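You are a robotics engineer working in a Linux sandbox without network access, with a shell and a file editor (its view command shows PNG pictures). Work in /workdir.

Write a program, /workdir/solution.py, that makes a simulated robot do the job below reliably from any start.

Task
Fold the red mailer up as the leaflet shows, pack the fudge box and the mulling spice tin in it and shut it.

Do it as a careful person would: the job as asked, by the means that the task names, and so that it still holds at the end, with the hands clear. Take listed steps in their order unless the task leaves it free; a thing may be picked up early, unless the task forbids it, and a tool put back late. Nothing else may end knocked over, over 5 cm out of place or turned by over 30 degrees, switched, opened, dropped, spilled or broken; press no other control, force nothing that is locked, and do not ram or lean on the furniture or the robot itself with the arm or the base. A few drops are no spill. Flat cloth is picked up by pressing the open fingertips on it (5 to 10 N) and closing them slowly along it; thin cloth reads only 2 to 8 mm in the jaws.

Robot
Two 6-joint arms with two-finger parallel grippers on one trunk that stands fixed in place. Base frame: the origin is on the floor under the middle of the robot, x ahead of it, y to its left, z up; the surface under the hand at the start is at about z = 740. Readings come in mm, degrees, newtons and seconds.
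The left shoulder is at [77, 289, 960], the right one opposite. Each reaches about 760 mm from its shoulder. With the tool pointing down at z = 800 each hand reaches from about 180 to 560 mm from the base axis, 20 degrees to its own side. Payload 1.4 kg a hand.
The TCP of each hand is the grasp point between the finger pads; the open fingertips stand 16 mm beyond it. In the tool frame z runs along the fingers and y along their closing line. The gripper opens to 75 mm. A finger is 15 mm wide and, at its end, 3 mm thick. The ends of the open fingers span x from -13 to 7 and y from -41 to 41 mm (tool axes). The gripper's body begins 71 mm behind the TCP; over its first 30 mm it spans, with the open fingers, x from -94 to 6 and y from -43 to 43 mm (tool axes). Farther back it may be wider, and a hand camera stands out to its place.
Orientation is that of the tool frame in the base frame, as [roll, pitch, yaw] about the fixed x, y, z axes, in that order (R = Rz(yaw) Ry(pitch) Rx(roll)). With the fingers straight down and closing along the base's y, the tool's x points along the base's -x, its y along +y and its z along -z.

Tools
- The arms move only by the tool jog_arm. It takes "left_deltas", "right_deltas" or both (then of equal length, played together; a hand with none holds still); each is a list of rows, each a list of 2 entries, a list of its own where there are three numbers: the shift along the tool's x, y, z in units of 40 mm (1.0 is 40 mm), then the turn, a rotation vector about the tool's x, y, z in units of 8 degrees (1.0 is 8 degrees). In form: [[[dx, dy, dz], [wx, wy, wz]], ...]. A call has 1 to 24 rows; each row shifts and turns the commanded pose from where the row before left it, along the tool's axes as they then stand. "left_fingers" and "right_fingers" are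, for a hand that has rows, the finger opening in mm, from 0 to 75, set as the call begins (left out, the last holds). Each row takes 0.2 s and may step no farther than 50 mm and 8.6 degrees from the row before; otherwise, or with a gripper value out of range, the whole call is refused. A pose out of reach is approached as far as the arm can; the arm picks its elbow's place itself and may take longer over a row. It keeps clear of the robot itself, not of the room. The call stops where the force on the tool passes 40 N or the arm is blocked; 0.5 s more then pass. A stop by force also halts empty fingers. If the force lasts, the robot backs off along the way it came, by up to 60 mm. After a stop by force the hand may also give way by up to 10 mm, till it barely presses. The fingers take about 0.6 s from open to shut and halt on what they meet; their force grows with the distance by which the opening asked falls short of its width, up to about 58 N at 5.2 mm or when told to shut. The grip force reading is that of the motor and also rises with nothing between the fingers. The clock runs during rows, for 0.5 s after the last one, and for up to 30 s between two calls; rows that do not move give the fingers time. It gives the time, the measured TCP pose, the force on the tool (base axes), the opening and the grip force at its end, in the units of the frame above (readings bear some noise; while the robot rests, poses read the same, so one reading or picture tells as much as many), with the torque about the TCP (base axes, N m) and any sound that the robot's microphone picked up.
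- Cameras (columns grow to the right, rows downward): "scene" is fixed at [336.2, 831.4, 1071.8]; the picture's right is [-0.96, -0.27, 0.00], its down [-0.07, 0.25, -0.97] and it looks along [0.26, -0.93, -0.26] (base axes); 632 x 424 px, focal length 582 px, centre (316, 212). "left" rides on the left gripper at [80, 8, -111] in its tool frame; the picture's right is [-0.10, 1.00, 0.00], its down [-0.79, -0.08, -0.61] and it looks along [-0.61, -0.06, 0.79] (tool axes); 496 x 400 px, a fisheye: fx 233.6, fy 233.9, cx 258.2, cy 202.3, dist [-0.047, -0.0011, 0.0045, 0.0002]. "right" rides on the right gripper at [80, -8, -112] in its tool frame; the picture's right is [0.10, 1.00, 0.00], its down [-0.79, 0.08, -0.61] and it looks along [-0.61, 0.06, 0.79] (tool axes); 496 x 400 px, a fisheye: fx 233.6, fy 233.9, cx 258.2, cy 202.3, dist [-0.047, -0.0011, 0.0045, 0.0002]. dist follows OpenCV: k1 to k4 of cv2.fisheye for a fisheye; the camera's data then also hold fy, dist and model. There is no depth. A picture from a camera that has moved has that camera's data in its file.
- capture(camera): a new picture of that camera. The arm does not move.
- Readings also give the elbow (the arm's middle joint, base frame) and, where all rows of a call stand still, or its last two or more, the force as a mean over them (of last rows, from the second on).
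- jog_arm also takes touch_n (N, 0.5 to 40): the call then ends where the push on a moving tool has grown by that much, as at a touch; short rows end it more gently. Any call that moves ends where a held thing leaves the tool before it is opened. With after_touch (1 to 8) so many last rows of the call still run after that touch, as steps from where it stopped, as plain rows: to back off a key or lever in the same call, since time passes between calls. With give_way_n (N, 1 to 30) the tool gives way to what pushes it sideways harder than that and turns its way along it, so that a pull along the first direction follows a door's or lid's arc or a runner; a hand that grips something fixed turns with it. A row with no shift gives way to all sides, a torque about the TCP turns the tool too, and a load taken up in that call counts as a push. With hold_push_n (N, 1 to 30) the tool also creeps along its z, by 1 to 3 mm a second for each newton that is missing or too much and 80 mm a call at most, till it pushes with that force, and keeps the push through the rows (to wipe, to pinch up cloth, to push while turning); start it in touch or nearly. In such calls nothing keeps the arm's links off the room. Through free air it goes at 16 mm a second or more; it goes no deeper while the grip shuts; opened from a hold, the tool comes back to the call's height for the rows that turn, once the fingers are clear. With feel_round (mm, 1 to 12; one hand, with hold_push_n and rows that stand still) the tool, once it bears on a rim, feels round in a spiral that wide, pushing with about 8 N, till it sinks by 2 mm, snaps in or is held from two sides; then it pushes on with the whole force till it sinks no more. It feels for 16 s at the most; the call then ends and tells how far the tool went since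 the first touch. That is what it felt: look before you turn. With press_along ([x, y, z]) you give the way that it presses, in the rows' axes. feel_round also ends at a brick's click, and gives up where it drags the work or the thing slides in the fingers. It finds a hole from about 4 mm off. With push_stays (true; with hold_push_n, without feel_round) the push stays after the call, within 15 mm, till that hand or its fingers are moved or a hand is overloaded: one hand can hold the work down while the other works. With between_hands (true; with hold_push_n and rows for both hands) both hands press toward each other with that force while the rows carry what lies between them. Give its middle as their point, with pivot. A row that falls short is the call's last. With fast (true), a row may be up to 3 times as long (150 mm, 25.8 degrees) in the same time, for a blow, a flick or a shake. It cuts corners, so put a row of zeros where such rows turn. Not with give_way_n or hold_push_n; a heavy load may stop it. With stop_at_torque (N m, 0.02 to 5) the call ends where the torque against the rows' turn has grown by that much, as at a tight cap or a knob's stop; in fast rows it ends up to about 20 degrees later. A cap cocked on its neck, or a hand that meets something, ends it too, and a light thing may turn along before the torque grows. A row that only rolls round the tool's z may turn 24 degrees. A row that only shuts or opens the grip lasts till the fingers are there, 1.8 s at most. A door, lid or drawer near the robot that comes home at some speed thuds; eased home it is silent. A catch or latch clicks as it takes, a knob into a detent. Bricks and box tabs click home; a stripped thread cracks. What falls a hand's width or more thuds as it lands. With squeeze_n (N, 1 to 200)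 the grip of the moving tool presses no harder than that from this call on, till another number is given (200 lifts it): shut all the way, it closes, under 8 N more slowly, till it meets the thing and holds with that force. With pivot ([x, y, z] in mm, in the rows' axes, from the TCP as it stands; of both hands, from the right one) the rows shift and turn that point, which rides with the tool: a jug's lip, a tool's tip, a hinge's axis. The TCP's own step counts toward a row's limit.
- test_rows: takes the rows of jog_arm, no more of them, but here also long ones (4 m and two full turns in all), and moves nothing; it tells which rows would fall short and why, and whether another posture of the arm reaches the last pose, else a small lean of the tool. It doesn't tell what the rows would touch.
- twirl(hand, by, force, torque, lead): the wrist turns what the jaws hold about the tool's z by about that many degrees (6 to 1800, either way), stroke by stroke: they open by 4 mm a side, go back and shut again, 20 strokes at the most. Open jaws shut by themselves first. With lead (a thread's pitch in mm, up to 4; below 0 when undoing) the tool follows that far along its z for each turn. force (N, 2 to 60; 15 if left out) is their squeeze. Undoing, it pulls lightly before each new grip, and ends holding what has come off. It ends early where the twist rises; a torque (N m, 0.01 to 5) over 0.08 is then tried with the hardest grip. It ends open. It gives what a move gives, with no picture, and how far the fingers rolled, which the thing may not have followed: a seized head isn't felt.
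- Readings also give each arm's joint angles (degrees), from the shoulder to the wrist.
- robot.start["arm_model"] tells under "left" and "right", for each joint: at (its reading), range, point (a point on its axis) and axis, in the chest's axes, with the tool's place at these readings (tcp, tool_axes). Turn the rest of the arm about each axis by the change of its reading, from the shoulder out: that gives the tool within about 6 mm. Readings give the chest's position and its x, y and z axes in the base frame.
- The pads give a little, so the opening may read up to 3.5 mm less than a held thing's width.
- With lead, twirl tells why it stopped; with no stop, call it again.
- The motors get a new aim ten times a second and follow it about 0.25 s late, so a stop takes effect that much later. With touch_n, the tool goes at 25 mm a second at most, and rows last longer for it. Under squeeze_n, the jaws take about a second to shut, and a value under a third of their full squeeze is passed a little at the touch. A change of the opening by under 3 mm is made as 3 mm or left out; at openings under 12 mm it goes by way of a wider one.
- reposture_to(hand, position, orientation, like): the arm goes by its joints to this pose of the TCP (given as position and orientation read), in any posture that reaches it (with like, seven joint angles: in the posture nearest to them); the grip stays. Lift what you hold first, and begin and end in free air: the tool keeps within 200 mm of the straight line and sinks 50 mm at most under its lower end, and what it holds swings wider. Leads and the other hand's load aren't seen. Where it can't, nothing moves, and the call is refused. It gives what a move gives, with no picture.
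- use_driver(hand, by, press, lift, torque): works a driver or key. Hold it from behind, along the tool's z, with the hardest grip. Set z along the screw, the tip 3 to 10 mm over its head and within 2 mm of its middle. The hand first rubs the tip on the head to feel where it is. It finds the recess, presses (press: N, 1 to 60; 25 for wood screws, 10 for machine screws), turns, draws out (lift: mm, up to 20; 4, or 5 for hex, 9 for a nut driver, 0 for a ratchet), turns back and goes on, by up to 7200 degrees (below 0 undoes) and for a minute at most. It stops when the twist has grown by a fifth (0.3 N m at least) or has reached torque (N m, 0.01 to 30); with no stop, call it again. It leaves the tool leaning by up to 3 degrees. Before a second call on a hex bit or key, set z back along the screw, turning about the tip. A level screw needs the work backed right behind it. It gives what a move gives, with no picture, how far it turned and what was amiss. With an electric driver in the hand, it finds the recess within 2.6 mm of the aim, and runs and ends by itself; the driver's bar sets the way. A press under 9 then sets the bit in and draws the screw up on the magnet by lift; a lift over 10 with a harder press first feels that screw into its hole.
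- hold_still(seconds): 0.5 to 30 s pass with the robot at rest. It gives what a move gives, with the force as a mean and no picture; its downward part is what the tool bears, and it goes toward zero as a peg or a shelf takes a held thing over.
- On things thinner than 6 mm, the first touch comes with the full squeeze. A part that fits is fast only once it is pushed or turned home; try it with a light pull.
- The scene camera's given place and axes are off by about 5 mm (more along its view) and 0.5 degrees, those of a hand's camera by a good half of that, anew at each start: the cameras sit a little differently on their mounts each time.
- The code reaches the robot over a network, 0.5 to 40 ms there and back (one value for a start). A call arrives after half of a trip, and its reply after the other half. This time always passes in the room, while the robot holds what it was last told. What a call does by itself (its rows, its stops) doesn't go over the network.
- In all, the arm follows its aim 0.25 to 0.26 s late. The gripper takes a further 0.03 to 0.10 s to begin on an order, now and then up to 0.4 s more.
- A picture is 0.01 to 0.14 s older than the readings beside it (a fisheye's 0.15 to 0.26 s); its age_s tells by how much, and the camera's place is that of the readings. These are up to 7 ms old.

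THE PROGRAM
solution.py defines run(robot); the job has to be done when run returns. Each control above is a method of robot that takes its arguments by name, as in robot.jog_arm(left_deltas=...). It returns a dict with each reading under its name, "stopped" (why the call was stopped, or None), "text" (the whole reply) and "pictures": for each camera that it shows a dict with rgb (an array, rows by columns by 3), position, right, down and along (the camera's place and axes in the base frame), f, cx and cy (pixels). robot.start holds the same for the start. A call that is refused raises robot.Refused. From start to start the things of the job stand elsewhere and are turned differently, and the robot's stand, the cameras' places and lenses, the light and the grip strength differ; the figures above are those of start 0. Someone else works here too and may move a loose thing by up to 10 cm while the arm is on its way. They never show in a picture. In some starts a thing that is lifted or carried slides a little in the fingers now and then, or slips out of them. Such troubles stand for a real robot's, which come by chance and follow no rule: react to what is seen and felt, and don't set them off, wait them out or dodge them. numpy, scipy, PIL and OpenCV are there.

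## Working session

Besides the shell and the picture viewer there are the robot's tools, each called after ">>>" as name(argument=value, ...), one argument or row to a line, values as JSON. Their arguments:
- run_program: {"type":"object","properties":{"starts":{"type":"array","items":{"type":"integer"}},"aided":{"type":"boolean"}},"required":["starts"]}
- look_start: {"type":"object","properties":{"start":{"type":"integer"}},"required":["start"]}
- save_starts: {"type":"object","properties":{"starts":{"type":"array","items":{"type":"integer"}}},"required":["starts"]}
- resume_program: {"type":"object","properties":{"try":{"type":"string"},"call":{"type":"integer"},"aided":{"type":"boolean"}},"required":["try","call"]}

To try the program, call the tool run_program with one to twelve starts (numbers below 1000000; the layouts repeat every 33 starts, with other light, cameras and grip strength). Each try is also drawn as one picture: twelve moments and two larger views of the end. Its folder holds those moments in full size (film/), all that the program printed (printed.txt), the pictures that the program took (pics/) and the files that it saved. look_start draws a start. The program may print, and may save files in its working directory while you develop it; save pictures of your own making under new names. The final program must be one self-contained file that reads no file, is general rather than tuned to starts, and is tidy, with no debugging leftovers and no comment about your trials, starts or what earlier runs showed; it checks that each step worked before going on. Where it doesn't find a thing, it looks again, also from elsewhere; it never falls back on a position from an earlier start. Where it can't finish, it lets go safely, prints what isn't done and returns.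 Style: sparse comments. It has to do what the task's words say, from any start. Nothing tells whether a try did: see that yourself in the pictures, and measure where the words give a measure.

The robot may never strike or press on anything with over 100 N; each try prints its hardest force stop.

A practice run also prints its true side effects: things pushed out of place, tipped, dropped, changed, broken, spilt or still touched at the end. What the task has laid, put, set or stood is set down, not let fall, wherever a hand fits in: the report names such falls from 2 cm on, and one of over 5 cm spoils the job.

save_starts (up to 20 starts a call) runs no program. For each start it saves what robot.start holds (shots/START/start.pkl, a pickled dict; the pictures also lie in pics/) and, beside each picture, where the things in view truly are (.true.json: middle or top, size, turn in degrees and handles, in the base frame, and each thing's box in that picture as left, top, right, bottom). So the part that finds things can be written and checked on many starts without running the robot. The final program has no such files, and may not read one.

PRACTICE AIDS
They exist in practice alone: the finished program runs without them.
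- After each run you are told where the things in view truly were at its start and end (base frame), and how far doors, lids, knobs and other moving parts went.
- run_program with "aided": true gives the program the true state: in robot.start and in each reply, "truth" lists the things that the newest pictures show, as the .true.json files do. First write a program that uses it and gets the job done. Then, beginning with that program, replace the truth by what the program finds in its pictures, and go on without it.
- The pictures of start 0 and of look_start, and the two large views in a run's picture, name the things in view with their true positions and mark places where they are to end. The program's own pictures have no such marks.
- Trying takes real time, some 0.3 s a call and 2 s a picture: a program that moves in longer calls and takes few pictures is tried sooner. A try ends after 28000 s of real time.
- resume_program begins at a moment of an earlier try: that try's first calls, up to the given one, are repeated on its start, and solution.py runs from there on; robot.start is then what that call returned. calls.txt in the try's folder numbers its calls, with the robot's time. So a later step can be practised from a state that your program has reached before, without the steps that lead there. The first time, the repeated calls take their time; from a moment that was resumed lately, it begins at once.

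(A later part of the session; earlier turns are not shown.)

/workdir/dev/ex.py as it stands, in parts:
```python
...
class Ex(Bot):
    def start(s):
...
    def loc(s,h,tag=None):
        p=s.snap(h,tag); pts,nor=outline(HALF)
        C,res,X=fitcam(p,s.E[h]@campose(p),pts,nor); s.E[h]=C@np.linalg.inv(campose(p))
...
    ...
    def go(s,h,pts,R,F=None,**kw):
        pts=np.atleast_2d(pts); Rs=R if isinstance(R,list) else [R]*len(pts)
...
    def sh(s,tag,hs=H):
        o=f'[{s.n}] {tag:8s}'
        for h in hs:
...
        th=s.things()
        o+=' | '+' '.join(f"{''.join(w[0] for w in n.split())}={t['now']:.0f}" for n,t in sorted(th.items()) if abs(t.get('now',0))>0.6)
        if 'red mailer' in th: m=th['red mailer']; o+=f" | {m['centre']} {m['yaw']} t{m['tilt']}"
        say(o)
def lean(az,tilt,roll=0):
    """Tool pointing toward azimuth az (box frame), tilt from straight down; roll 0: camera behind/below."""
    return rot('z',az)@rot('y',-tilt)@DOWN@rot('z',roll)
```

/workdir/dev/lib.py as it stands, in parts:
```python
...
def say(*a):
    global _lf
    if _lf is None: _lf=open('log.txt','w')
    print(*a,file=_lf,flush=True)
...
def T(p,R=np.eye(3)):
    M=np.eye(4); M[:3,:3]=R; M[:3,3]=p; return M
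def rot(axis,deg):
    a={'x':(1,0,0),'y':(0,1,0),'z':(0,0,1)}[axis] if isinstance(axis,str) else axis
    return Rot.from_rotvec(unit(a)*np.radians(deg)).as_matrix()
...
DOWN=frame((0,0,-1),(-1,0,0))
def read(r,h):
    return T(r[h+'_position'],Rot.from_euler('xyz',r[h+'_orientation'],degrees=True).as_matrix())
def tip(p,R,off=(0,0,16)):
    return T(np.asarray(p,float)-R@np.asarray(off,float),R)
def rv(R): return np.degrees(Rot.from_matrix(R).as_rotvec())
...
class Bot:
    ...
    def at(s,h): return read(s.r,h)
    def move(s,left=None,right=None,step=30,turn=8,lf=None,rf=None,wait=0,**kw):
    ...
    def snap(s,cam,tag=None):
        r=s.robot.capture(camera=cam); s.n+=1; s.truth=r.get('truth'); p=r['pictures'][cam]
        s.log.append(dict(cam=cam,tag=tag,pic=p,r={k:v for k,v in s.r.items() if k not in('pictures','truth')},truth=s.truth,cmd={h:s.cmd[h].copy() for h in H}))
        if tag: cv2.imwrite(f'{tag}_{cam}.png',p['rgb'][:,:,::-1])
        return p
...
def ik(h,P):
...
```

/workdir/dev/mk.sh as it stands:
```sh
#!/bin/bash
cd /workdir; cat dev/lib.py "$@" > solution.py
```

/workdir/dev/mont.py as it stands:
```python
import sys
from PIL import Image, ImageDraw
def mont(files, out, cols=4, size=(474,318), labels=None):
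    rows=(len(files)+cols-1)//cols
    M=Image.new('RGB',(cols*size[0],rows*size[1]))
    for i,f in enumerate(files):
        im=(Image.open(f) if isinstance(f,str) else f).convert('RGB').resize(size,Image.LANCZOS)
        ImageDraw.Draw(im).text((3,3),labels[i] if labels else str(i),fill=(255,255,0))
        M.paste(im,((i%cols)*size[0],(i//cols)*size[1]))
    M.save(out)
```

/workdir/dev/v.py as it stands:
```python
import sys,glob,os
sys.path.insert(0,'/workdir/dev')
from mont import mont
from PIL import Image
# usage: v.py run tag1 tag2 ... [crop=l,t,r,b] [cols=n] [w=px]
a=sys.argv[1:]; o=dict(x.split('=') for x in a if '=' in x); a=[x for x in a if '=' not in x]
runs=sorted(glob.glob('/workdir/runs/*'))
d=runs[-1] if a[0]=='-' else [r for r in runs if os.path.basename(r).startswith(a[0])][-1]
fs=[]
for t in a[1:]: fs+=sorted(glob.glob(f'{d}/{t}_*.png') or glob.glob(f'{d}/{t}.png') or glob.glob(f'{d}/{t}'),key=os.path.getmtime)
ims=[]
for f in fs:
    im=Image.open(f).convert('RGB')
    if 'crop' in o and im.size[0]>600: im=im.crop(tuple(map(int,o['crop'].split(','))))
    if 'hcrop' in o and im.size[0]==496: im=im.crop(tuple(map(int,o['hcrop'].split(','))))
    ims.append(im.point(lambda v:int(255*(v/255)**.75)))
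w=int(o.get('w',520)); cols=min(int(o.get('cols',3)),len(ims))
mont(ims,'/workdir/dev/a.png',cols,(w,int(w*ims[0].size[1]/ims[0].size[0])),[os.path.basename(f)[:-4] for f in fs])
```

```bash
cd /workdir; cat $(ls -d runs/* | tail -1)/log.txt
```

```text
loc left 202 0.42 tip [-87.1  28.6 119.7]
loc left 189 0.55 tip [-74.3  43.3  36.9]
[8] l        l:[-78.8  27.3  -1.6] e[31.1 49.4 34.7] F[ 0.7  2.7 17.3] w0 |  | [406.0, 78.0, 741.0] -74.0 t0
loc right 216 0.38 tip [  71.8 -137.8  102.4]
loc right 184 0.39 tip [  66.7 -131.5   35.3]
[13] dn       r:[  72.5 -132.9    1.7] e[-1.3  1.2  4.7] F[-0.4 -0.6  1.4] w75 |  | [406.0, 79.0, 741.0] -74.0 t0
[14] F[0, 3, -2] r:[  71.8 -117.3    2.8] e[  1.9 -18.9  -3.9] F[ 0.3 -2.9 -0.1] w75 |  | [408.0, 78.0, 741.0] -73.0 t0
[15] F[0, 6, -1] r:[ 63.9 -76.8  17.7] e[-0.9 -8.5 -4.5] F[ 0.  -0.5 -0.4] w75 |  | [413.0, 78.0, 741.0] -69.0 t0
[16] F[0, 7, 1] r:[ 61.7 -65.3  23.3] e[  1.2 -11.5 -10.4] F[-0.2  0.1 -0.9] w75 |  | [413.0, 78.0, 741.0] -69.0 t0
[17] F[0, 7, 3] r:[ 59.3 -57.7  31.9] e[ 2.2 -9.5 -8.7] F[-0.1  0.2 -0.9] w75 |  | [413.0, 78.0, 741.0] -69.0 t0
[18] F[0, 7, 5] r:[ 56.1 -51.4  38. ] e[ 2.3 -8.6 -9.7] F[ 0.1  0.  -0.7] w75 |  | [413.0, 78.0, 741.0] -69.0 t0
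[21] a10      r:[ 65.3 -76.7  27.1] e[ 1.4 -1.5 -3.1] F[-0.3 -0.4 -0.3] w75 |  | [413.0, 78.0, 741.0] -69.0 t0
[22] a20      r:[ 67.4 -79.1  28.8] e[ 1.9 -4.7 -9.3] F[-0.1 -0.2 -0.9] w75 |  | [413.0, 78.0, 741.0] -69.0 t0
[23] a30      r:[ 69.1 -77.6  36.7] e[ 2.  -4.6 -8.2] F[-0.  -0.3 -1. ] w75 |  | [413.0, 78.0, 741.0] -69.0 t0
[24] a45      r:[ 69.  -73.3  46. ] e[-0.7 -3.5 -6.2] F[ 0.1 -0.8 -0.7] w75 |  | [413.0, 78.0, 741.0] -69.0 t0
[25] a60      r:[ 66.6 -66.7  58.9] e[-2.2  1.8  3.8] F[ 0.2 -1.2  0.3] w75 |  | [413.0, 78.0, 741.0] -69.0 t0
[26] a75      r:[ 66.9 -54.1  52.9] e[-1.4  0.   1.4] F[ 0.4 -1.5  0.2] w75 |  | [413.0, 78.0, 741.0] -69.0 t0
[27] a90      r:[ 68.7 -42.4  54.8] e[-0.5  0.7  2.9] F[ 0.1 -1.2  0.3] w75 |  | [413.0, 78.0, 741.0] -69.0 t0
[29] y-100    r:[  72.3 -100.9   37.2] e[ 2.3 -0.9 -4.8] F[-0.6  0.9 -0.2] w75 |  | [413.0, 78.0, 741.0] -69.0 t0
[30] hold     r:[  71.9 -101.1   37.3] e[ 1.9 -1.1 -4.7] F[-0.1  1.  -0.3] w75 |  | [413.0, 78.0, 741.0] -69.0 t0
[31] y-40     r:[ 69.3 -39.5  44.9] e[-0.7  0.5  2.9] F[ 0.1 -1.9  0.1] w75 |  | [413.0, 78.0, 741.0] -69.0 t0
[32] y-100    r:[  71.7 -100.    38.2] e[ 1.7 -0.  -3.8] F[-0.2  1.2 -0.2] w75 |  | [413.0, 78.0, 741.0] -69.0 t0
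[33] hold     r:[  71.5 -100.3   38.2] e[ 1.5 -0.3 -3.8] F[-0.1  1.2 -0.2] w75 |  | [413.0, 78.0, 741.0] -69.0 t0
[34] y-25     r:[ 67.4 -25.4  46.2] e[-2.6 -0.4  4.2] F[ 0.2 -2.2  0.4] w75 |  | [413.0, 78.0, 741.0] -69.0 t0
[35] y-100    r:[  71.7 -100.3   38.6] e[ 1.7 -0.3 -3.4] F[-0.1  1.3 -0.2] w75 |  | [413.0, 78.0, 741.0] -69.0 t0
[36] hold     r:[  71.6 -100.6   38.7] e[ 1.6 -0.6 -3.3] F[-0.2  0.9 -0.3] w75 |  | [413.0, 78.0, 741.0] -69.0 t0
[37] y-10     r:[ 68.9 -10.   45.7] e[-1.1  0.   3.7] F[ 0.3 -1.9 -0.3] w75 |  | [413.0, 78.0, 741.0] -69.0 t0
[38] y-100    r:[  70.7 -100.1   38.5] e[ 0.7 -0.1 -3.5] F[-0.1  1.7 -0.4] w75 |  | [413.0, 78.0, 741.0] -69.0 t0
[39] hold     r:[  70.6 -100.3   38.5] e[ 0.6 -0.3 -3.5] F[-0.2  1.1 -0.3] w75 |  | [413.0, 78.0, 741.0] -69.0 t0
```

```bash
cd /workdir
cat > dev/t1.py <<'E'
exec(open('/workdir/dev/lib.py').read()); exec(open('/workdir/dev/ex.py').read())
B=T([406,78,740],rot('z',-74))
for h,az,X in (('left',0,-40),('left',0,40),('right',180,40),('right',180,70)):
  for ln in (0,12,25):
    o=[]
    for a in (0,15,30,45,60):
        R=rot('x',-a)@lean(az,ln,0); off=(0,37.5*np.sign(lean(az,ln,0)[1,1]),16)
        o.append(ik(h,B@tip([X,-50,3],R,off))[1])
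    print(h,X,ln,np.array(o))
E
python3 dev/t1.py
cat > dev/e2.py <<'E'
def run(robot):
    b=Ex(robot); b.start(); h='left'
    b.move(right=T([280,-300,950],DOWN),lf=75,rf=0)
    R0=lean(0,10,0); sg=np.sign(R0[1,1]); X=-40
    b.off[h]=(4,37.5*sg,16); R=rot('x',2.3)@R0; p=np.array([X,-49.5,3])
    b.go(h,p+[0,0,100],R,wait=2); b.loc(h)
    b.go(h,p+[0,0,25],R,wait=2); b.loc(h); d=np.zeros(3)
    for i in range(3):
        b.go(h,p+[0,0,8]+d,R,wait=2); d+=p+[0,0,8]-b.tipb(h); b.sh('srv',[h])
    b.loc(h,'a'); d[2]=0
    b.go(h,p+d,R,F=[0,0,-4],wait=2); b.sh('dn',[h])
    b.go(h,p+d,R,F=[0,0,-12],wait=2); b.sh('dn',[h]); b.snap(h,'b')
    b.move(lf=0,squeeze_n=6,wait=8); b.sh('sq',[h]); say(b.r['left_grip_force']); b.snap(h,'c')
    for a in (5,10,20,30,40,50):
        b.off[h]=(4,b.r['left_width']/2*sg,16)
        b.go(h,p+d,rot('x',-a)@R0,F=[0,0,-12],wait=2,turn=4); b.sh(f'a{a}',[h]); say(b.r['left_grip_force'],b.r['left_width'],rv((b.E[h]@b.at(h))[:3,:3]@R0.T))
    b.snap('scene','d'); b.snap(h,'d')
    b.move(lf=75,wait=4); b.sh('open',[h])
    for i in range(3): b.move(lf=75,wait=15); b.sh('open',[h])
    b.snap('scene','e')
    b.save()
E
dev/mk.sh dev/vis.py dev/ex.py dev/e2.py
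```

```text
left -40 0 [ 54.7  39.6  21.8   0.2 -35.5]
left -40 12 [ 52.3  53.1  34.3  12.5 -14.5]
left -40 25 [39.9 52.4 48.4 26.  -0.1]
left 40 0 [ 43.7  29.    9.5 -20.8 -33.2]
left 40 12 [ 61.5  46.5  28.2   3.6 -27.8]
left 40 25 [56.7 61.8 47.7 25.7 -5.6]
right 40 0 [ 42.   16.6 -17.3 -36.2 -60.2]
right 40 12 [ 53.5  28.1  -7.9 -27.2 -52.8]
right 40 25 [ 59.1  39.1   9.5 -23.  -42.7]
right 70 0 [ 45.2  20.4 -18.  -29.6 -53.9]
right 70 12 [ 55.2  29.9  -1.2 -27.2 -47.5]
right 70 25 [ 54.9  38.9  10.2 -24.8 -38.6]
```

>>> run_program(
  starts=[13],
  aided=true,
)

```text
start 13: the program ran to its end; ended at 40 s after 27 calls; force stops 1, the hardest at 54 N; side effects: gift box is still touched; gift box front is still touched; picture: runs/012_start13/film.png
truly, at the start (base frame, mm): red mailer middle [406.0, 78.0, 741.0], turned -74.0 degrees; fudge box middle [277.0, 409.0, 749.0], turned -10.0 degrees; red mailer inside top [410.0, 79.0, 743.0], turned -74.0 degrees; mulling spice tin middle [468.0, -221.0, 749.0], turned 7.0 degrees; red mailer left inner wall middle [351.0, 264.0, 741.0], turned to 0.0 degrees (shut 90.0, open 0.0); red mailer right front ear middle [356.0, -57.0, 741.0], turned to -0.0 degrees (shut 90.0, open 0.0); red mailer left wall top middle [361.0, 232.0, 741.0], turned to 0.0 degrees (shut 90.0, open 0.0); red mailer left outer wall middle [371.0, 198.0, 741.0], turned to -0.0 degrees (shut 90.0, open 0.0); red mailer right outer wall middle [442.0, -42.0, 741.0], turned to -0.0 degrees (shut 90.0, open 0.0); red mailer front wall middle [322.0, 53.0, 741.0], turned to 0.0 degrees (shut 90.0, open 0.0); red mailer right wall top middle [452.0, -75.0, 741.0], turned to 0.0 degrees (shut 90.0, open 0.0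); red mailer left back ear middle [457.0, 213.0, 741.0], turned to 0.0 degrees (shut 90.0, open 0.0); red mailer left front ear middle [291.0, 164.0, 741.0], turned to -0.0 degrees (shut 90.0, open 0.0); red mailer right inner wall middle [461.0, -108.0, 741.0], turned to 0.0 degrees (shut 90.0, open 0.0); red mailer left lid wing middle [544.0, 229.0, 741.0], turned to 0.0 degrees (shut 90.0, open 0.0); red mailer right back ear middle [522.0, -7.0, 741.0], turned to 0.0 degrees (shut 90.0, open 0.0)
truly, at the end (base frame, mm): red mailer middle [480.0, 67.0, 742.0], turned -70.0 degrees; fudge box middle [277.0, 409.0, 749.0], turned -10.0 degrees; red mailer inside top [484.0, 68.0, 743.0], turned -70.0 degrees; mulling spice tin middle [468.0, -221.0, 749.0], turned 7.0 degrees; red mailer front wall middle [398.0, 36.0, 742.0], turned to 0.2 degrees (shut 90.0, open 0.0); red mailer left front ear middle [359.0, 144.0, 742.0], turned to 0.1 degrees (shut 90.0, open 0.0); red mailer left outer wall middle [436.0, 184.0, 742.0], turned to 0.0 degrees (shut 90.0, open 0.0); red mailer left wall top middle [424.0, 217.0, 742.0], turned to -0.0 degrees (shut 90.0, open 0.0); red mailer right front ear middle [439.0, -71.0, 742.0], turned to 0.0 degrees (shut 90.0, open 0.0); red mailer back wall middle [563.0, 98.0, 742.0], turned to -0.0 degrees (shut 90.0, open 0.0); red mailer left inner wall middle [412.0, 249.0, 742.0], turned to -0.0 degrees (shut 90.0, open 0.0); red mailer right outer wall middle [524.0, -50.0, 742.0], turned to 0.2 degrees (shut 90.0, open 0.0); red mailer left back ear middle [521.0, 205.0, 742.0], turned to 0.0 degrees (shut 90.0, open 0.0); red mailer right wall top middle [536.0, -83.0, 742.0], turned to 0.0 degrees (shut 90.0, open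 0.0); red mailer right back ear middle [601.0, -11.0, 742.0], turned to 0.0 degrees (shut 90.0, open 0.0); red mailer right inner wall middle [548.0, -115.0, 742.0], turned to 0.0 degrees (shut 90.0, open 0.0)
truly, parts that move: red mailer left inner wall turns from 90 (shut) to 0 (open) degrees: 0 at the start, 0 to 0 on the way, -0 at the end; red mailer right front ear turns from 90 (shut) to 0 (open) degrees: -0 at the start, -0 to -0 on the way, 0 at the end; red mailer left wall top turns from 90 (shut) to 0 (open) degrees: 0 at the start, 0 to 0 on the way, -0 at the end; red mailer left outer wall turns from 90 (shut) to 0 (open) degrees: -0 at the start, -0 to -0 on the way, 0 at the end; red mailer right outer wall turns from 90 (shut) to 0 (open) degrees: -0 at the start, -0 to 0.3 on the way, 0.2 at the end; red mailer front wall turns from 90 (shut) to 0 (open) degrees: 0 at the start, 0 to 0.2 on the way, 0.2 at the end; red mailer right wall top turns from 90 (shut) to 0 (open) degrees: 0 at the start, 0 to 0 on the way, 0 at the end; red mailer left back ear turns from 90 (shut) to 0 (open) degrees: 0 at the start, 0 to 0 on the way, 0 at the end
```

```bash
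cd /workdir; cat $(ls -d runs/* | tail -1)/log.txt; python3 dev/v.py - a b c d e crop=150,30,500,310
```

```text
loc left 214 0.41 tip [-60.3 -50.4  98.8]
loc left 130 0.48 tip [-37.7 -43.8  31.9]
[6] srv      l:[-38.3 -48.3  15.5] e[1.7 1.2 4.5] F[-0.2  0.2  0.6] w75 |  | [406.0, 78.0, 741.0] -74.0 t0
[7] srv      l:[-39.2 -49.3  10.8] e[2.5 1.4 4.3] F[0.4 0.1 0.5] w75 |  | [406.0, 78.0, 741.0] -74.0 t0
[8] srv      l:[-40.  -50.1  10.2] e[2.5 0.8 3.5] F[0.6 0.5 0.2] w75 |  | [406.0, 78.0, 741.0] -74.0 t0
loc left 106 0.49 tip [-38.8 -48.7   7.5]
[10] dn       l:[-45.5 -55.6  -0.9] e[3.8 3.7 4. ] F[ 0.2 -0.3  0.2] w75 |  | [406.0, 78.0, 741.0] -74.0 t0
[11] dn       l:[-45.7 -59.1  -3. ] e[17.5 18.5 16.5] F[1.  0.9 5.6] w75 |  | [406.0, 78.0, 742.0] -74.0 t0
[13] sq       l:[-46.4 -56.5  -3.2] e[16.9 21.2 16.2] F[0.3 0.7 7.8] w63 |  | [405.0, 78.0, 742.0] -73.0 t0
3.4
[15] a5       l:[-47.9 -59.2  -6. ] e[10.9 10.6 11.4] F[-0.2 -0.1  5.3] w53 |  | [405.0, 78.0, 742.0] -73.0 t0
0.0 53.0 [-6.5  0.8 -0.1]
[16] a10      l:[-50.  -59.7  -8.9] e[5.3 3.4 8.3] F[-0.4 -0.5  4.1] w35 |  | [403.0, 78.0, 742.0] -73.0 t0
0.0 34.7 [-11.2   1.3   0.2]
[17] a20      l:[-49.8 -56.6 -14.7] e[-1.3 -7.7  5.7] F[-0.4 -1.6  2.1] w13 |  | [405.0, 77.0, 741.0] -73.0 t0
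0.1 12.9 [-19.9   1.5  -0.1]
[18] a30      l:[-46.1 -46.6 -19.5] e[ -2.9 -11.3   9.2] F[-0.9 -1.8  2.3] w0 |  | [415.0, 78.0, 742.0] -73.0 t0
38.2 0.0 [-27.3   1.   -1. ]
[19] a40      l:[-45.3 -43.7 -21.1] e[ -5.2 -17.1  19. ] F[-1.5 -2.5  4.6] w0 |  | [425.0, 78.0, 742.0] -73.0 t0
38.1 0.0 [-36.6   0.5  -1.9]
[20] a50      l:[-28.5 -21.7 -24.4] e[10.1  1.6 27.4] F[-4.8 -5.6 12.5] w0 |  | [451.0, 71.0, 742.0] -71.0 t0
38.3 0.0 [-40.8  -3.1  -2.2]
   ! ['stopped in row 1 (left hand): the force on the tool passed its limit at 54 N (the readings are from after the stop); the commanded pose is now the measured one']
[23] open     l:[-16.6 -19.9  -9.7] e[0. 0. 0.] F[-4.5 -5.1 14.7] w39 |  | [469.0, 67.0, 742.0] -70.0 t0
[24] open     l:[-12.9 -19.9   1.4] e[ 3.7 -0.  11.1] F[-2.9 -4.3 13.2] w73 |  | [480.0, 67.0, 742.0] -70.0 t0
[25] open     l:[-12.8 -19.9   1.4] e[ 3.8 -0.  11.1] F[-2.6 -4.1 12.6] w74 |  | [480.0, 67.0, 742.0] -70.0 t0
[26] open     l:[-12.8 -19.9   1.4] e[ 3.8 -0.  11.1] F[-2.3 -3.7 11.6] w74 |  | [480.0, 67.0, 742.0] -70.0 t0
```

View /workdir/dev/a.png

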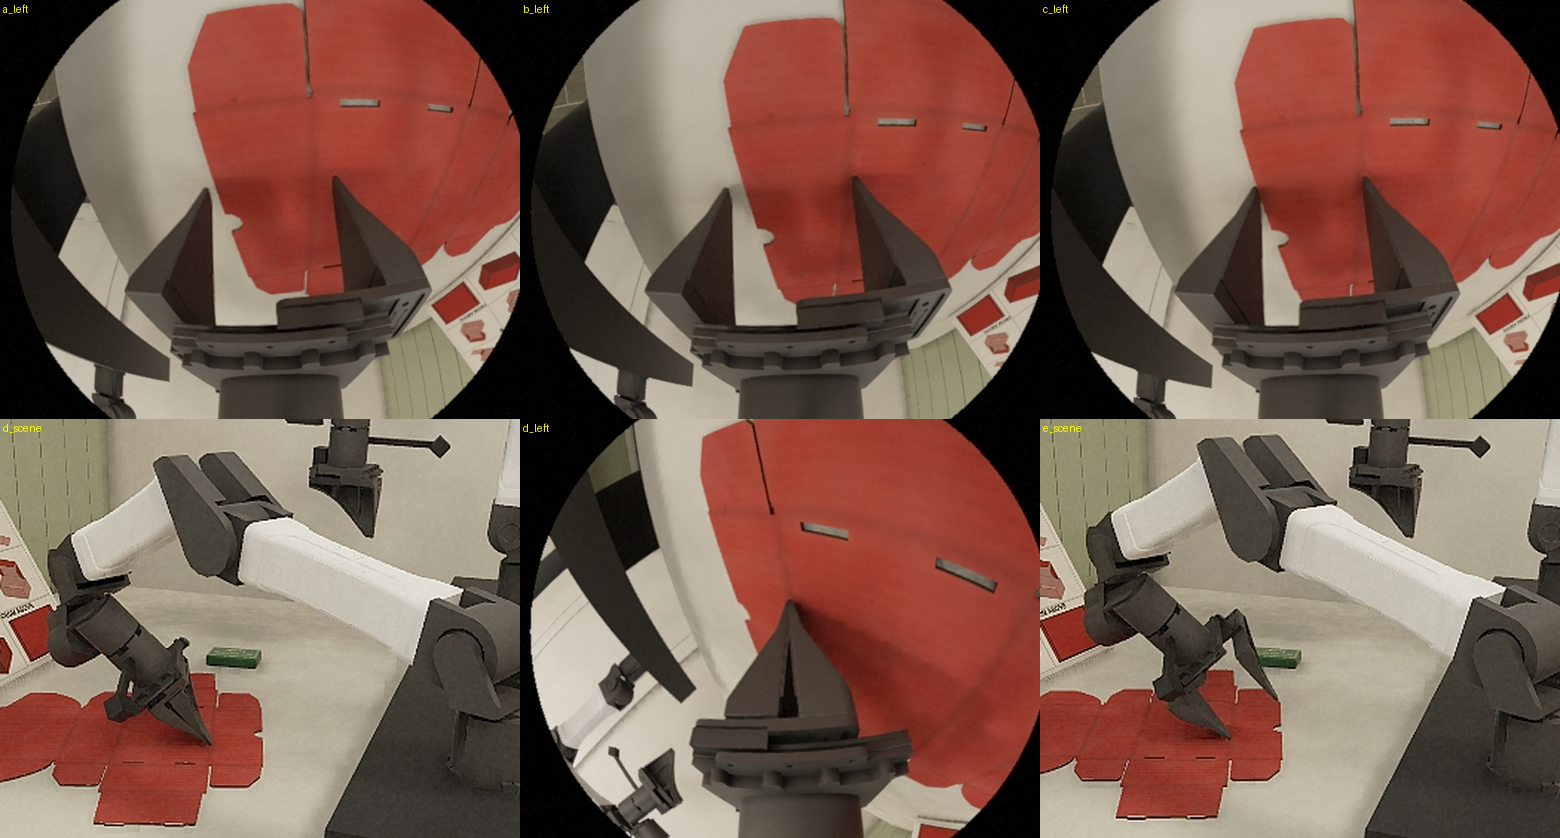

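```bash
cd /workdir; ls; ls runs; wc -l dev/*.py
```

```text
dev
pics
runs
shots
solution.py
start0
003_start2
004_start13
005_start3
006_start13
007_start13
008_start2
008_start8
009_start13
010_start13
011_start13
012_start13
   11 dev/e1.py
   21 dev/e2.py
   26 dev/e3.py
   30 dev/ex.py
  126 dev/lib.py
   10 dev/mont.py
    9 dev/t1.py
   27 dev/t2.py
   18 dev/v.py
   44 dev/vis.py
  322 total
```

```bash
cd /workdir; cat dev/lib.py dev/vis.py dev/ex.py dev/e2.py; cat dev/mk.sh dev/v.py
```

```text
import numpy as np, os, json, pickle, cv2
from scipy.spatial.transform import Rotation as Rot, Slerp
np.set_printoptions(precision=1, suppress=True, linewidth=200)
H=('left','right')
_lf=None
def say(*a):
    global _lf
    if _lf is None: _lf=open('log.txt','w')
    print(*a,file=_lf,flush=True)
def unit(v):
    v=np.asarray(v,float); return v/np.linalg.norm(v)
def T(p,R=np.eye(3)):
    M=np.eye(4); M[:3,:3]=R; M[:3,3]=p; return M
def rot(axis,deg):
    a={'x':(1,0,0),'y':(0,1,0),'z':(0,0,1)}[axis] if isinstance(axis,str) else axis
    return Rot.from_rotvec(unit(a)*np.radians(deg)).as_matrix()
def frame(z,x):
    z=unit(z); x=unit(np.asarray(x,float)-np.dot(x,z)*z); return np.column_stack([x,np.cross(z,x),z])
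DOWN=frame((0,0,-1),(-1,0,0))
def read(r,h):
    return T(r[h+'_position'],Rot.from_euler('xyz',r[h+'_orientation'],degrees=True).as_matrix())
def tip(p,R,off=(0,0,16)):
    return T(np.asarray(p,float)-R@np.asarray(off,float),R)
def rv(R): return np.degrees(Rot.from_matrix(R).as_rotvec())
def blend(A,B,t):
    return T(A[:3,3]+(B[:3,3]-A[:3,3])*t, A[:3,:3]@Rot.from_rotvec(np.radians(rv(A[:3,:3].T@B[:3,:3]))*t).as_matrix())
class Bot:
    def __init__(s,robot,cmd=None):
        s.robot=robot; s.r=robot.start; s.cmd=cmd or {h:read(s.r,h) for h in H}; s.log=[]; s.n=0; s.moves=[]
    def at(s,h): return read(s.r,h)
    def move(s,left=None,right=None,step=30,turn=8,lf=None,rf=None,wait=0,**kw):
        way={h:(w if isinstance(w,list) else [w]) for h,w in zip(H,(left,right)) if w is not None}
        for h,f in zip(H,(lf,rf)):
            if f is not None and h not in way: way[h]=[s.cmd[h]]
        n=max(len(w) for w in way.values())
        for h in way: way[h]=[s.cmd[h]]+way[h]+[way[h][-1]]*(n-len(way[h]))
        poses={h:[] for h in way}
        for i in range(n):
            k=max(max(np.linalg.norm(w[i+1][:3,3]-w[i][:3,3])/step, np.linalg.norm(rv(w[i][:3,:3].T@w[i+1][:3,:3]))/turn) for w in way.values())
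            k=max(1,int(np.ceil(k-1e-6)))
            for h,w in way.items(): poses[h]+=[blend(w[i],w[i+1],(j+1)/k) for j in range(k)]
        for h in poses: poses[h]+=[poses[h][-1]]*wait
        N=len(next(iter(poses.values())))
        for a in range(0,N,24):
            args=dict(kw)
            for h in poses:
                rows=[]; P=s.cmd[h]
                for Q in poses[h][a:a+24]:
                    rows.append([(P[:3,:3].T@(Q[:3,3]-P[:3,3])/40).tolist(),(rv(P[:3,:3].T@Q[:3,:3])/8).tolist()]); P=Q
                args[h+'_deltas']=rows; s.cmd[h]=P
            if lf is not None: args['left_fingers']=lf
            if rf is not None: args['right_fingers']=rf
            s.r=s.robot.jog_arm(**args); s.n+=1; s.moves.append(({h:s.cmd[h].copy() for h in H},{k:v for k,v in s.r.items() if k not in('pictures','truth')}))
            extra=[l for l in s.r['text'].split('\n') if not l.startswith(('time','left_','right_','chest')) and 'joints allow' not in l]
            extra=[l[:170] for l in extra if not l.startswith('stops so far')]
            if extra: say('   !',extra)
            if s.r['stopped']:
                for h in poses: s.cmd[h]=s.at(h)
                break
        return s.r
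    def snap(s,cam,tag=None):
        r=s.robot.capture(camera=cam); s.n+=1; s.truth=r.get('truth'); p=r['pictures'][cam]
        s.log.append(dict(cam=cam,tag=tag,pic=p,r={k:v for k,v in s.r.items() if k not in('pictures','truth')},truth=s.truth,cmd={h:s.cmd[h].copy() for h in H}))
        if tag: cv2.imwrite(f'{tag}_{cam}.png',p['rgb'][:,:,::-1])
        return p
    def save(s): pickle.dump(s.log,open('log.pkl','wb')); pickle.dump(s.moves,open('moves.pkl','wb'))
    def things(s,r=None): return {t['name'].replace('red mailer ',''):t for t in (r or s.r).get('truth',[])}
    def show(s,tag,hs=H):
        o=f'[{s.n}] {tag:10s}'
        for h in hs:
            A=s.at(h); o+=f" {h[0]}: tip{(A@[0,0,16,1])[:3]} err{A[:3,3]-s.cmd[h][:3,3]} F{np.array(s.r[h+'_wrist_force'])} w{s.r[h+'_width']}"
        th=s.things()
        o+=' | '+' '.join(f"{''.join(w[0] for w in n.split())}={t['now']:.0f}" for n,t in sorted(th.items()) if abs(t.get('now',0))>0.6)
        if 'red mailer' in th: o+=f" | {th['red mailer']['centre']} {th['red mailer']['yaw']} t{th['red mailer']['tilt']}"
        say(o)
SIDE={'left':1,'right':-1}
LOW=np.array([-148,-88,2,-88,2,-118.]); HIGH=np.array([173,118,175,88,178,118.])
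def fk(h,q):
    s=SIDE[h]; a=np.radians([q[1],q[1]+q[2]-13.76])
    Rb=rot('z',-s*q[0]); Rp=Rb@rot('y',q[1]+q[2]+q[3])
    w=np.array([60,300*s,960.])+Rb@[20+264*np.sin(a[0])+252.2*np.sin(a[1]),0,264*np.cos(a[0])+252.2*np.cos(a[1])]+74*Rp[:,2]
    R=Rp@rot('x',s*(q[4]-90)*-1*SG)@rot('z',-s*q[5])
    return T(w+R@[44,0,166.6],R)
SG=1
def joints(r,h): q=r[h+'_joint angles']; return np.array(q[:2]+q[3:],float)
def ik(h,P):
    s=SIDE[h]; R=P[:3,:3]; w=P[:3,3]-R@[44,0,166.6]-[60,300*s,960.]
    yaw=np.degrees(np.arctan2(w[1],w[0])); Rb=rot('z',yaw); z=Rb.T@R[:,2]
    pitch=np.degrees(np.arctan2(z[0],z[2]))%360; side=np.degrees(np.arcsin(np.clip(-z[1],-1,1)))
    M=(Rb@rot('y',pitch)@rot('x',side)).T@R; roll=np.degrees(np.arctan2(M[1,0],M[0,0]))
    r=np.hypot(w[0],w[1])-20-74*np.sin(np.radians(pitch)); u=w[2]-74*np.cos(np.radians(pitch)); d=np.hypot(r,u)
    bend=np.arccos(np.clip((d*d-264**2-252.2**2)/(2*264*252.2),-1,1))
    q1=np.degrees(np.arctan2(r,u)-np.arctan2(252.2*np.sin(bend),264+252.2*np.cos(bend))); q2=np.degrees(bend)+13.76
    q=np.array([-s*yaw,q1,q2,pitch-q1-q2,90-s*side*SG,-s*roll])
    return q, min((q-LOW).min(),(HIGH-q).min(),(516.2-d)/2)
FE=dict(f=233.6,fy=233.9,cx=258.2,cy=202.3,dist=[-0.047,-0.0011,0.0045,0.0002])
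def campose(p):
    U,_,V=np.linalg.svd(np.column_stack([p['right'],p['down'],p['along']])); return T(p['position'],U@V)
def project(p,C,X):
    Y=(np.asarray(X,float)-C[:3,3])@C[:3,:3]
    if 'dist' not in p:
        return np.stack([p['cx']+p['f']*Y[...,0]/Y[...,2],p['cy']+p['f']*Y[...,1]/Y[...,2]],-1)
    r=np.hypot(Y[...,0],Y[...,1])+1e-9; t=np.arctan2(r,Y[...,2]); k=p['dist']; t2=t*t
    d=t*(1+t2*(k[0]+t2*(k[1]+t2*(k[2]+t2*k[3]))))/r
    return np.stack([p['cx']+p['f']*d*Y[...,0],p['cy']+p['fy']*d*Y[...,1]],-1)
def rays(p,C,uv):
    uv=np.asarray(uv,float); x=(uv[...,0]-p['cx'])/p['f']; y=(uv[...,1]-p['cy'])/p.get('fy',p['f'])
    if 'dist' in p:
        d=np.hypot(x,y)+1e-9; t=d.copy(); k=p['dist']
        for _ in range(8): t2=t*t; t=d/(1+t2*(k[0]+t2*(k[1]+t2*(k[2]+t2*k[3]))))
        v=np.stack([np.sin(t)*x/d,np.sin(t)*y/d,np.cos(t)],-1)
    else:
        v=np.stack([x,y,np.ones_like(x)],-1); v/=np.linalg.norm(v,axis=-1,keepdims=True)
    return v@C[:3,:3].T
def onplane(p,C,uv,z):
    v=rays(p,C,uv); return C[:3,3]+v*((z-C[2,3])/v[...,2])[...,None]
def xf(M,X): return np.asarray(X,float)@M[:3,:3].T+M[:3,3]
def jac(h,q,off=(0,0,0)):
    P=fk(h,q); J=np.zeros((6,6)); o=np.append(off,1)
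    for i in range(6):
        d=np.zeros(6); d[i]=1e-3; Q=fk(h,q+d)
        J[:3,i]=(Q@o-P@o)[:3]/np.radians(1e-3)/1000; J[3:,i]=rv(Q[:3,:3]@P[:3,:3].T)/1e-3
    return J
KP=np.array([80,80,80,10,10,10.])
def loaded(h,P,F,off=(0,0,16)):
    q=ik(h,P)[0]; return fk(h,q+np.degrees(jac(h,q,off)[:3].T@np.asarray(F,float)/KP))
from scipy.optimize import least_squares
from scipy.ndimage import map_coordinates
HALF=[(11,-120),(89,-120),(91,-116.5),(116,-116.5),(141,-103.5),(141,-61),(94,-61),(94,-58),(156,-58),(156,-53),(163,-52.5),(223.5,-51),(223.5,51),(163,52.5),(156,53),(156,58),(94,58),(94,61),(141,61),(141,103.5),(116,116.5),(91,116.5),(83,122),(100,127),(120,146),(134,170),(134,203),(83,221),(82,229),(77,229),(77,266),(72,279),(59,284)]
def outline(half,gap=5,skip=4):
    P=np.array(half+[(-x,y) for x,y in half[::-1]],float); pts=[]; nor=[]
    for a,b in zip(P[:-1],P[1:]):
        L=np.linalg.norm(b-a); d=(b-a)/L
        if L<2*skip+1 or (abs(abs(a[1])-57.5)<2 and abs(abs(b[1])-57.5)<2 and max(abs(a[0]),abs(b[0]))<140): continue
        for t in np.linspace(skip,L-skip,max(1,int((L-2*skip)/gap)+1)):
            q=a+d*t
            if abs(abs(q[1])-57.5)<2 and abs(q[0])<145: continue
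            pts.append([*q,0]); nor.append([d[1],-d[0],0])
    return np.array(pts),np.array(nor)
def shades(p):
    if 'red' not in p:
        f=p['rgb'].astype(np.float32); p['red']=(f[...,0]-f[...,1])/(f[...,0]+f[...,1]+12); p['lum']=f[...,1]
    return p['red'],p['lum']
def at(img,uv): return map_coordinates(img,[uv[...,1],uv[...,0]],order=1,mode='constant',cval=0)
def edges(p,C,pts,nor,reach):
    """C: camera in the card's frame. Finds the card's rim along the normals."""
    red,lum=shades(p); X=pts.copy()
    X[:,2]+=np.where(((C[:3,3]-pts)*nor).sum(1)>0,0,THICK)
    u=project(p,C,X); t=project(p,C,X+np.cross([0,0,1],nor))-u; t/=np.linalg.norm(t,axis=1,keepdims=True)
    n=np.stack([t[:,1],-t[:,0]],1); n*=np.sign(((project(p,C,X+nor)-u)*n).sum(1))[:,None]
    s=np.arange(-reach-3,reach+3.01,.5); S=u[:,None]+n[:,None]*s[None,:,None]
    Rd=at(red,S); G=at(lum,S); k=6
    ok=(Rd[:,:-2*k]>.3)&(Rd[:,2*k:]<.18)&(G[:,2*k:]>1.8*G[:,:-2*k]+10)
    mid=(G[:,:-2*k]+G[:,2*k:])/2; a=G[:,k:-k]; b=G[:,k+1:1-k]
    ok&=(a<=mid)&(b>mid)
    off=s[k:-k][None]+.5*(mid-a)/np.maximum(b-a,1e-3)
    j=np.where(ok,np.abs(off),1e9).argmin(1); i=np.arange(len(j)); good=ok[i,j]
    return X[good],(u+n*off[i,j][:,None])[good],n[good],good
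THICK=2.5
def nudge(v): return T(v[:3],Rot.from_rotvec(np.radians(v[3:])).as_matrix())
def fitcam(p,C,pts,nor,reaches=(24,16,10,6,3,3)):
    for reach in reaches:
        X,u,n,g=edges(p,C,pts,nor,reach)
        f=lambda v:np.concatenate([((project(p,C@nudge(v),X)-u)*n).sum(1),v[:3]/20,v[3:]/5])
        o=least_squares(f,np.zeros(6),loss='soft_l1' if reach>6 else 'cauchy',f_scale=max(.5,reach/8)); C=C@nudge(o.x)
    return C,o.fun[:-6],X
def rectify(p,C,res=.5,z=2.5,box=(-240,240,-140,300)):
    gx,gy=np.meshgrid(np.arange(box[0],box[1],res),np.arange(box[3],box[2],-res))
    uv=project(p,C,np.stack([gx,gy,gx*0+z],-1)).astype(np.float32)
    return cv2.remap(p['rgb'],uv[...,0],uv[...,1],cv2.INTER_CUBIC)
def boxpose(th):
    m=th['red mailer']; return T([*m['centre'][:2],740],rot('z',m['yaw']))
class Ex(Bot):
    def start(s):
        s.B=boxpose(s.things()); s.E={h:np.linalg.inv(s.B) for h in H}; s.off={h:(0,0,16) for h in H}
    def loc(s,h,tag=None):
        p=s.snap(h,tag); pts,nor=outline(HALF)
        C,res,X=fitcam(p,s.E[h]@campose(p),pts,nor); s.E[h]=C@np.linalg.inv(campose(p))
        say('loc',h,len(res),res.std().round(2),'tip',s.tipb(h))
    def tipb(s,h): return (s.E[h]@s.at(h)@[*s.off[h],1])[:3]
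    def w(s,h,p,R,F=None): 
        P=np.linalg.inv(s.E[h])@tip(p,R,s.off[h])
        if F is not None: P=loaded(h,P,s.E[h][:3,:3].T@np.asarray(F,float),s.off[h])
        q,m=ik(h,P)
        if m<1: say('  REACH',h,p,q,m)
        return P
    def go(s,h,pts,R,F=None,**kw):
        pts=np.atleast_2d(pts); Rs=R if isinstance(R,list) else [R]*len(pts)
        return s.move(**{h:[s.w(h,p,r,F) for p,r in zip(pts,Rs)]},**kw)
    def sh(s,tag,hs=H):
        o=f'[{s.n}] {tag:8s}'
        for h in hs:
            A=s.at(h); Rb=s.E[h][:3,:3]; o+=f" {h[0]}:{s.tipb(h)} e{Rb@((A-s.cmd[h])@[*s.off[h],1])[:3]} F{Rb@np.array(s.r.get(h+'_mean force',s.r[h+'_wrist_force']))} w{s.r[h+'_width']:.0f}"
        th=s.things()
        o+=' | '+' '.join(f"{''.join(w[0] for w in n.split())}={t['now']:.0f}" for n,t in sorted(th.items()) if abs(t.get('now',0))>0.6)
        if 'red mailer' in th: m=th['red mailer']; o+=f" | {m['centre']} {m['yaw']} t{m['tilt']}"
        say(o)
def lean(az,tilt,roll=0):
    """Tool pointing toward azimuth az (box frame), tilt from straight down; roll 0: camera behind/below."""
    return rot('z',az)@rot('y',-tilt)@DOWN@rot('z',roll)
def run(robot):
    b=Ex(robot); b.start(); h='left'
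    b.move(right=T([280,-300,950],DOWN),lf=75,rf=0)
    R0=lean(0,10,0); sg=np.sign(R0[1,1]); X=-40
    b.off[h]=(4,37.5*sg,16); R=rot('x',2.3)@R0; p=np.array([X,-49.5,3])
    b.go(h,p+[0,0,100],R,wait=2); b.loc(h)
    b.go(h,p+[0,0,25],R,wait=2); b.loc(h); d=np.zeros(3)
    for i in range(3):
        b.go(h,p+[0,0,8]+d,R,wait=2); d+=p+[0,0,8]-b.tipb(h); b.sh('srv',[h])
    b.loc(h,'a'); d[2]=0
    b.go(h,p+d,R,F=[0,0,-4],wait=2); b.sh('dn',[h])
    b.go(h,p+d,R,F=[0,0,-12],wait=2); b.sh('dn',[h]); b.snap(h,'b')
    b.move(lf=0,squeeze_n=6,wait=8); b.sh('sq',[h]); say(b.r['left_grip_force']); b.snap(h,'c')
    for a in (5,10,20,30,40,50):
        b.off[h]=(4,b.r['left_width']/2*sg,16)
        b.go(h,p+d,rot('x',-a)@R0,F=[0,0,-12],wait=2,turn=4); b.sh(f'a{a}',[h]); say(b.r['left_grip_force'],b.r['left_width'],rv((b.E[h]@b.at(h))[:3,:3]@R0.T))
    b.snap('scene','d'); b.snap(h,'d')
    b.move(lf=75,wait=4); b.sh('open',[h])
    for i in range(3): b.move(lf=75,wait=15); b.sh('open',[h])
    b.snap('scene','e')
    b.save()
#!/bin/bash
cd /workdir; cat dev/lib.py "$@" > solution.py
import sys,glob,os
sys.path.insert(0,'/workdir/dev')
from mont import mont
from PIL import Image
# usage: v.py run tag1 tag2 ... [crop=l,t,r,b] [cols=n] [w=px]
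a=sys.argv[1:]; o=dict(x.split('=') for x in a if '=' in x); a=[x for x in a if '=' not in x]
runs=sorted(glob.glob('/workdir/runs/*'))
d=runs[-1] if a[0]=='-' else [r for r in runs if os.path.basename(r).startswith(a[0])][-1]
fs=[]
for t in a[1:]: fs+=sorted(glob.glob(f'{d}/{t}_*.png') or glob.glob(f'{d}/{t}.png') or glob.glob(f'{d}/{t}'),key=os.path.getmtime)
ims=[]
for f in fs:
    im=Image.open(f).convert('RGB')
    if 'crop' in o and im.size[0]>600: im=im.crop(tuple(map(int,o['crop'].split(','))))
    if 'hcrop' in o and im.size[0]==496: im=im.crop(tuple(map(int,o['hcrop'].split(','))))
    ims.append(im.point(lambda v:int(255*(v/255)**.75)))
w=int(o.get('w',520)); cols=min(int(o.get('cols',3)),len(ims))
mont(ims,'/workdir/dev/a.png',cols,(w,int(w*ims[0].size[1]/ims[0].size[0])),[os.path.basename(f)[:-4] for f in fs])
```

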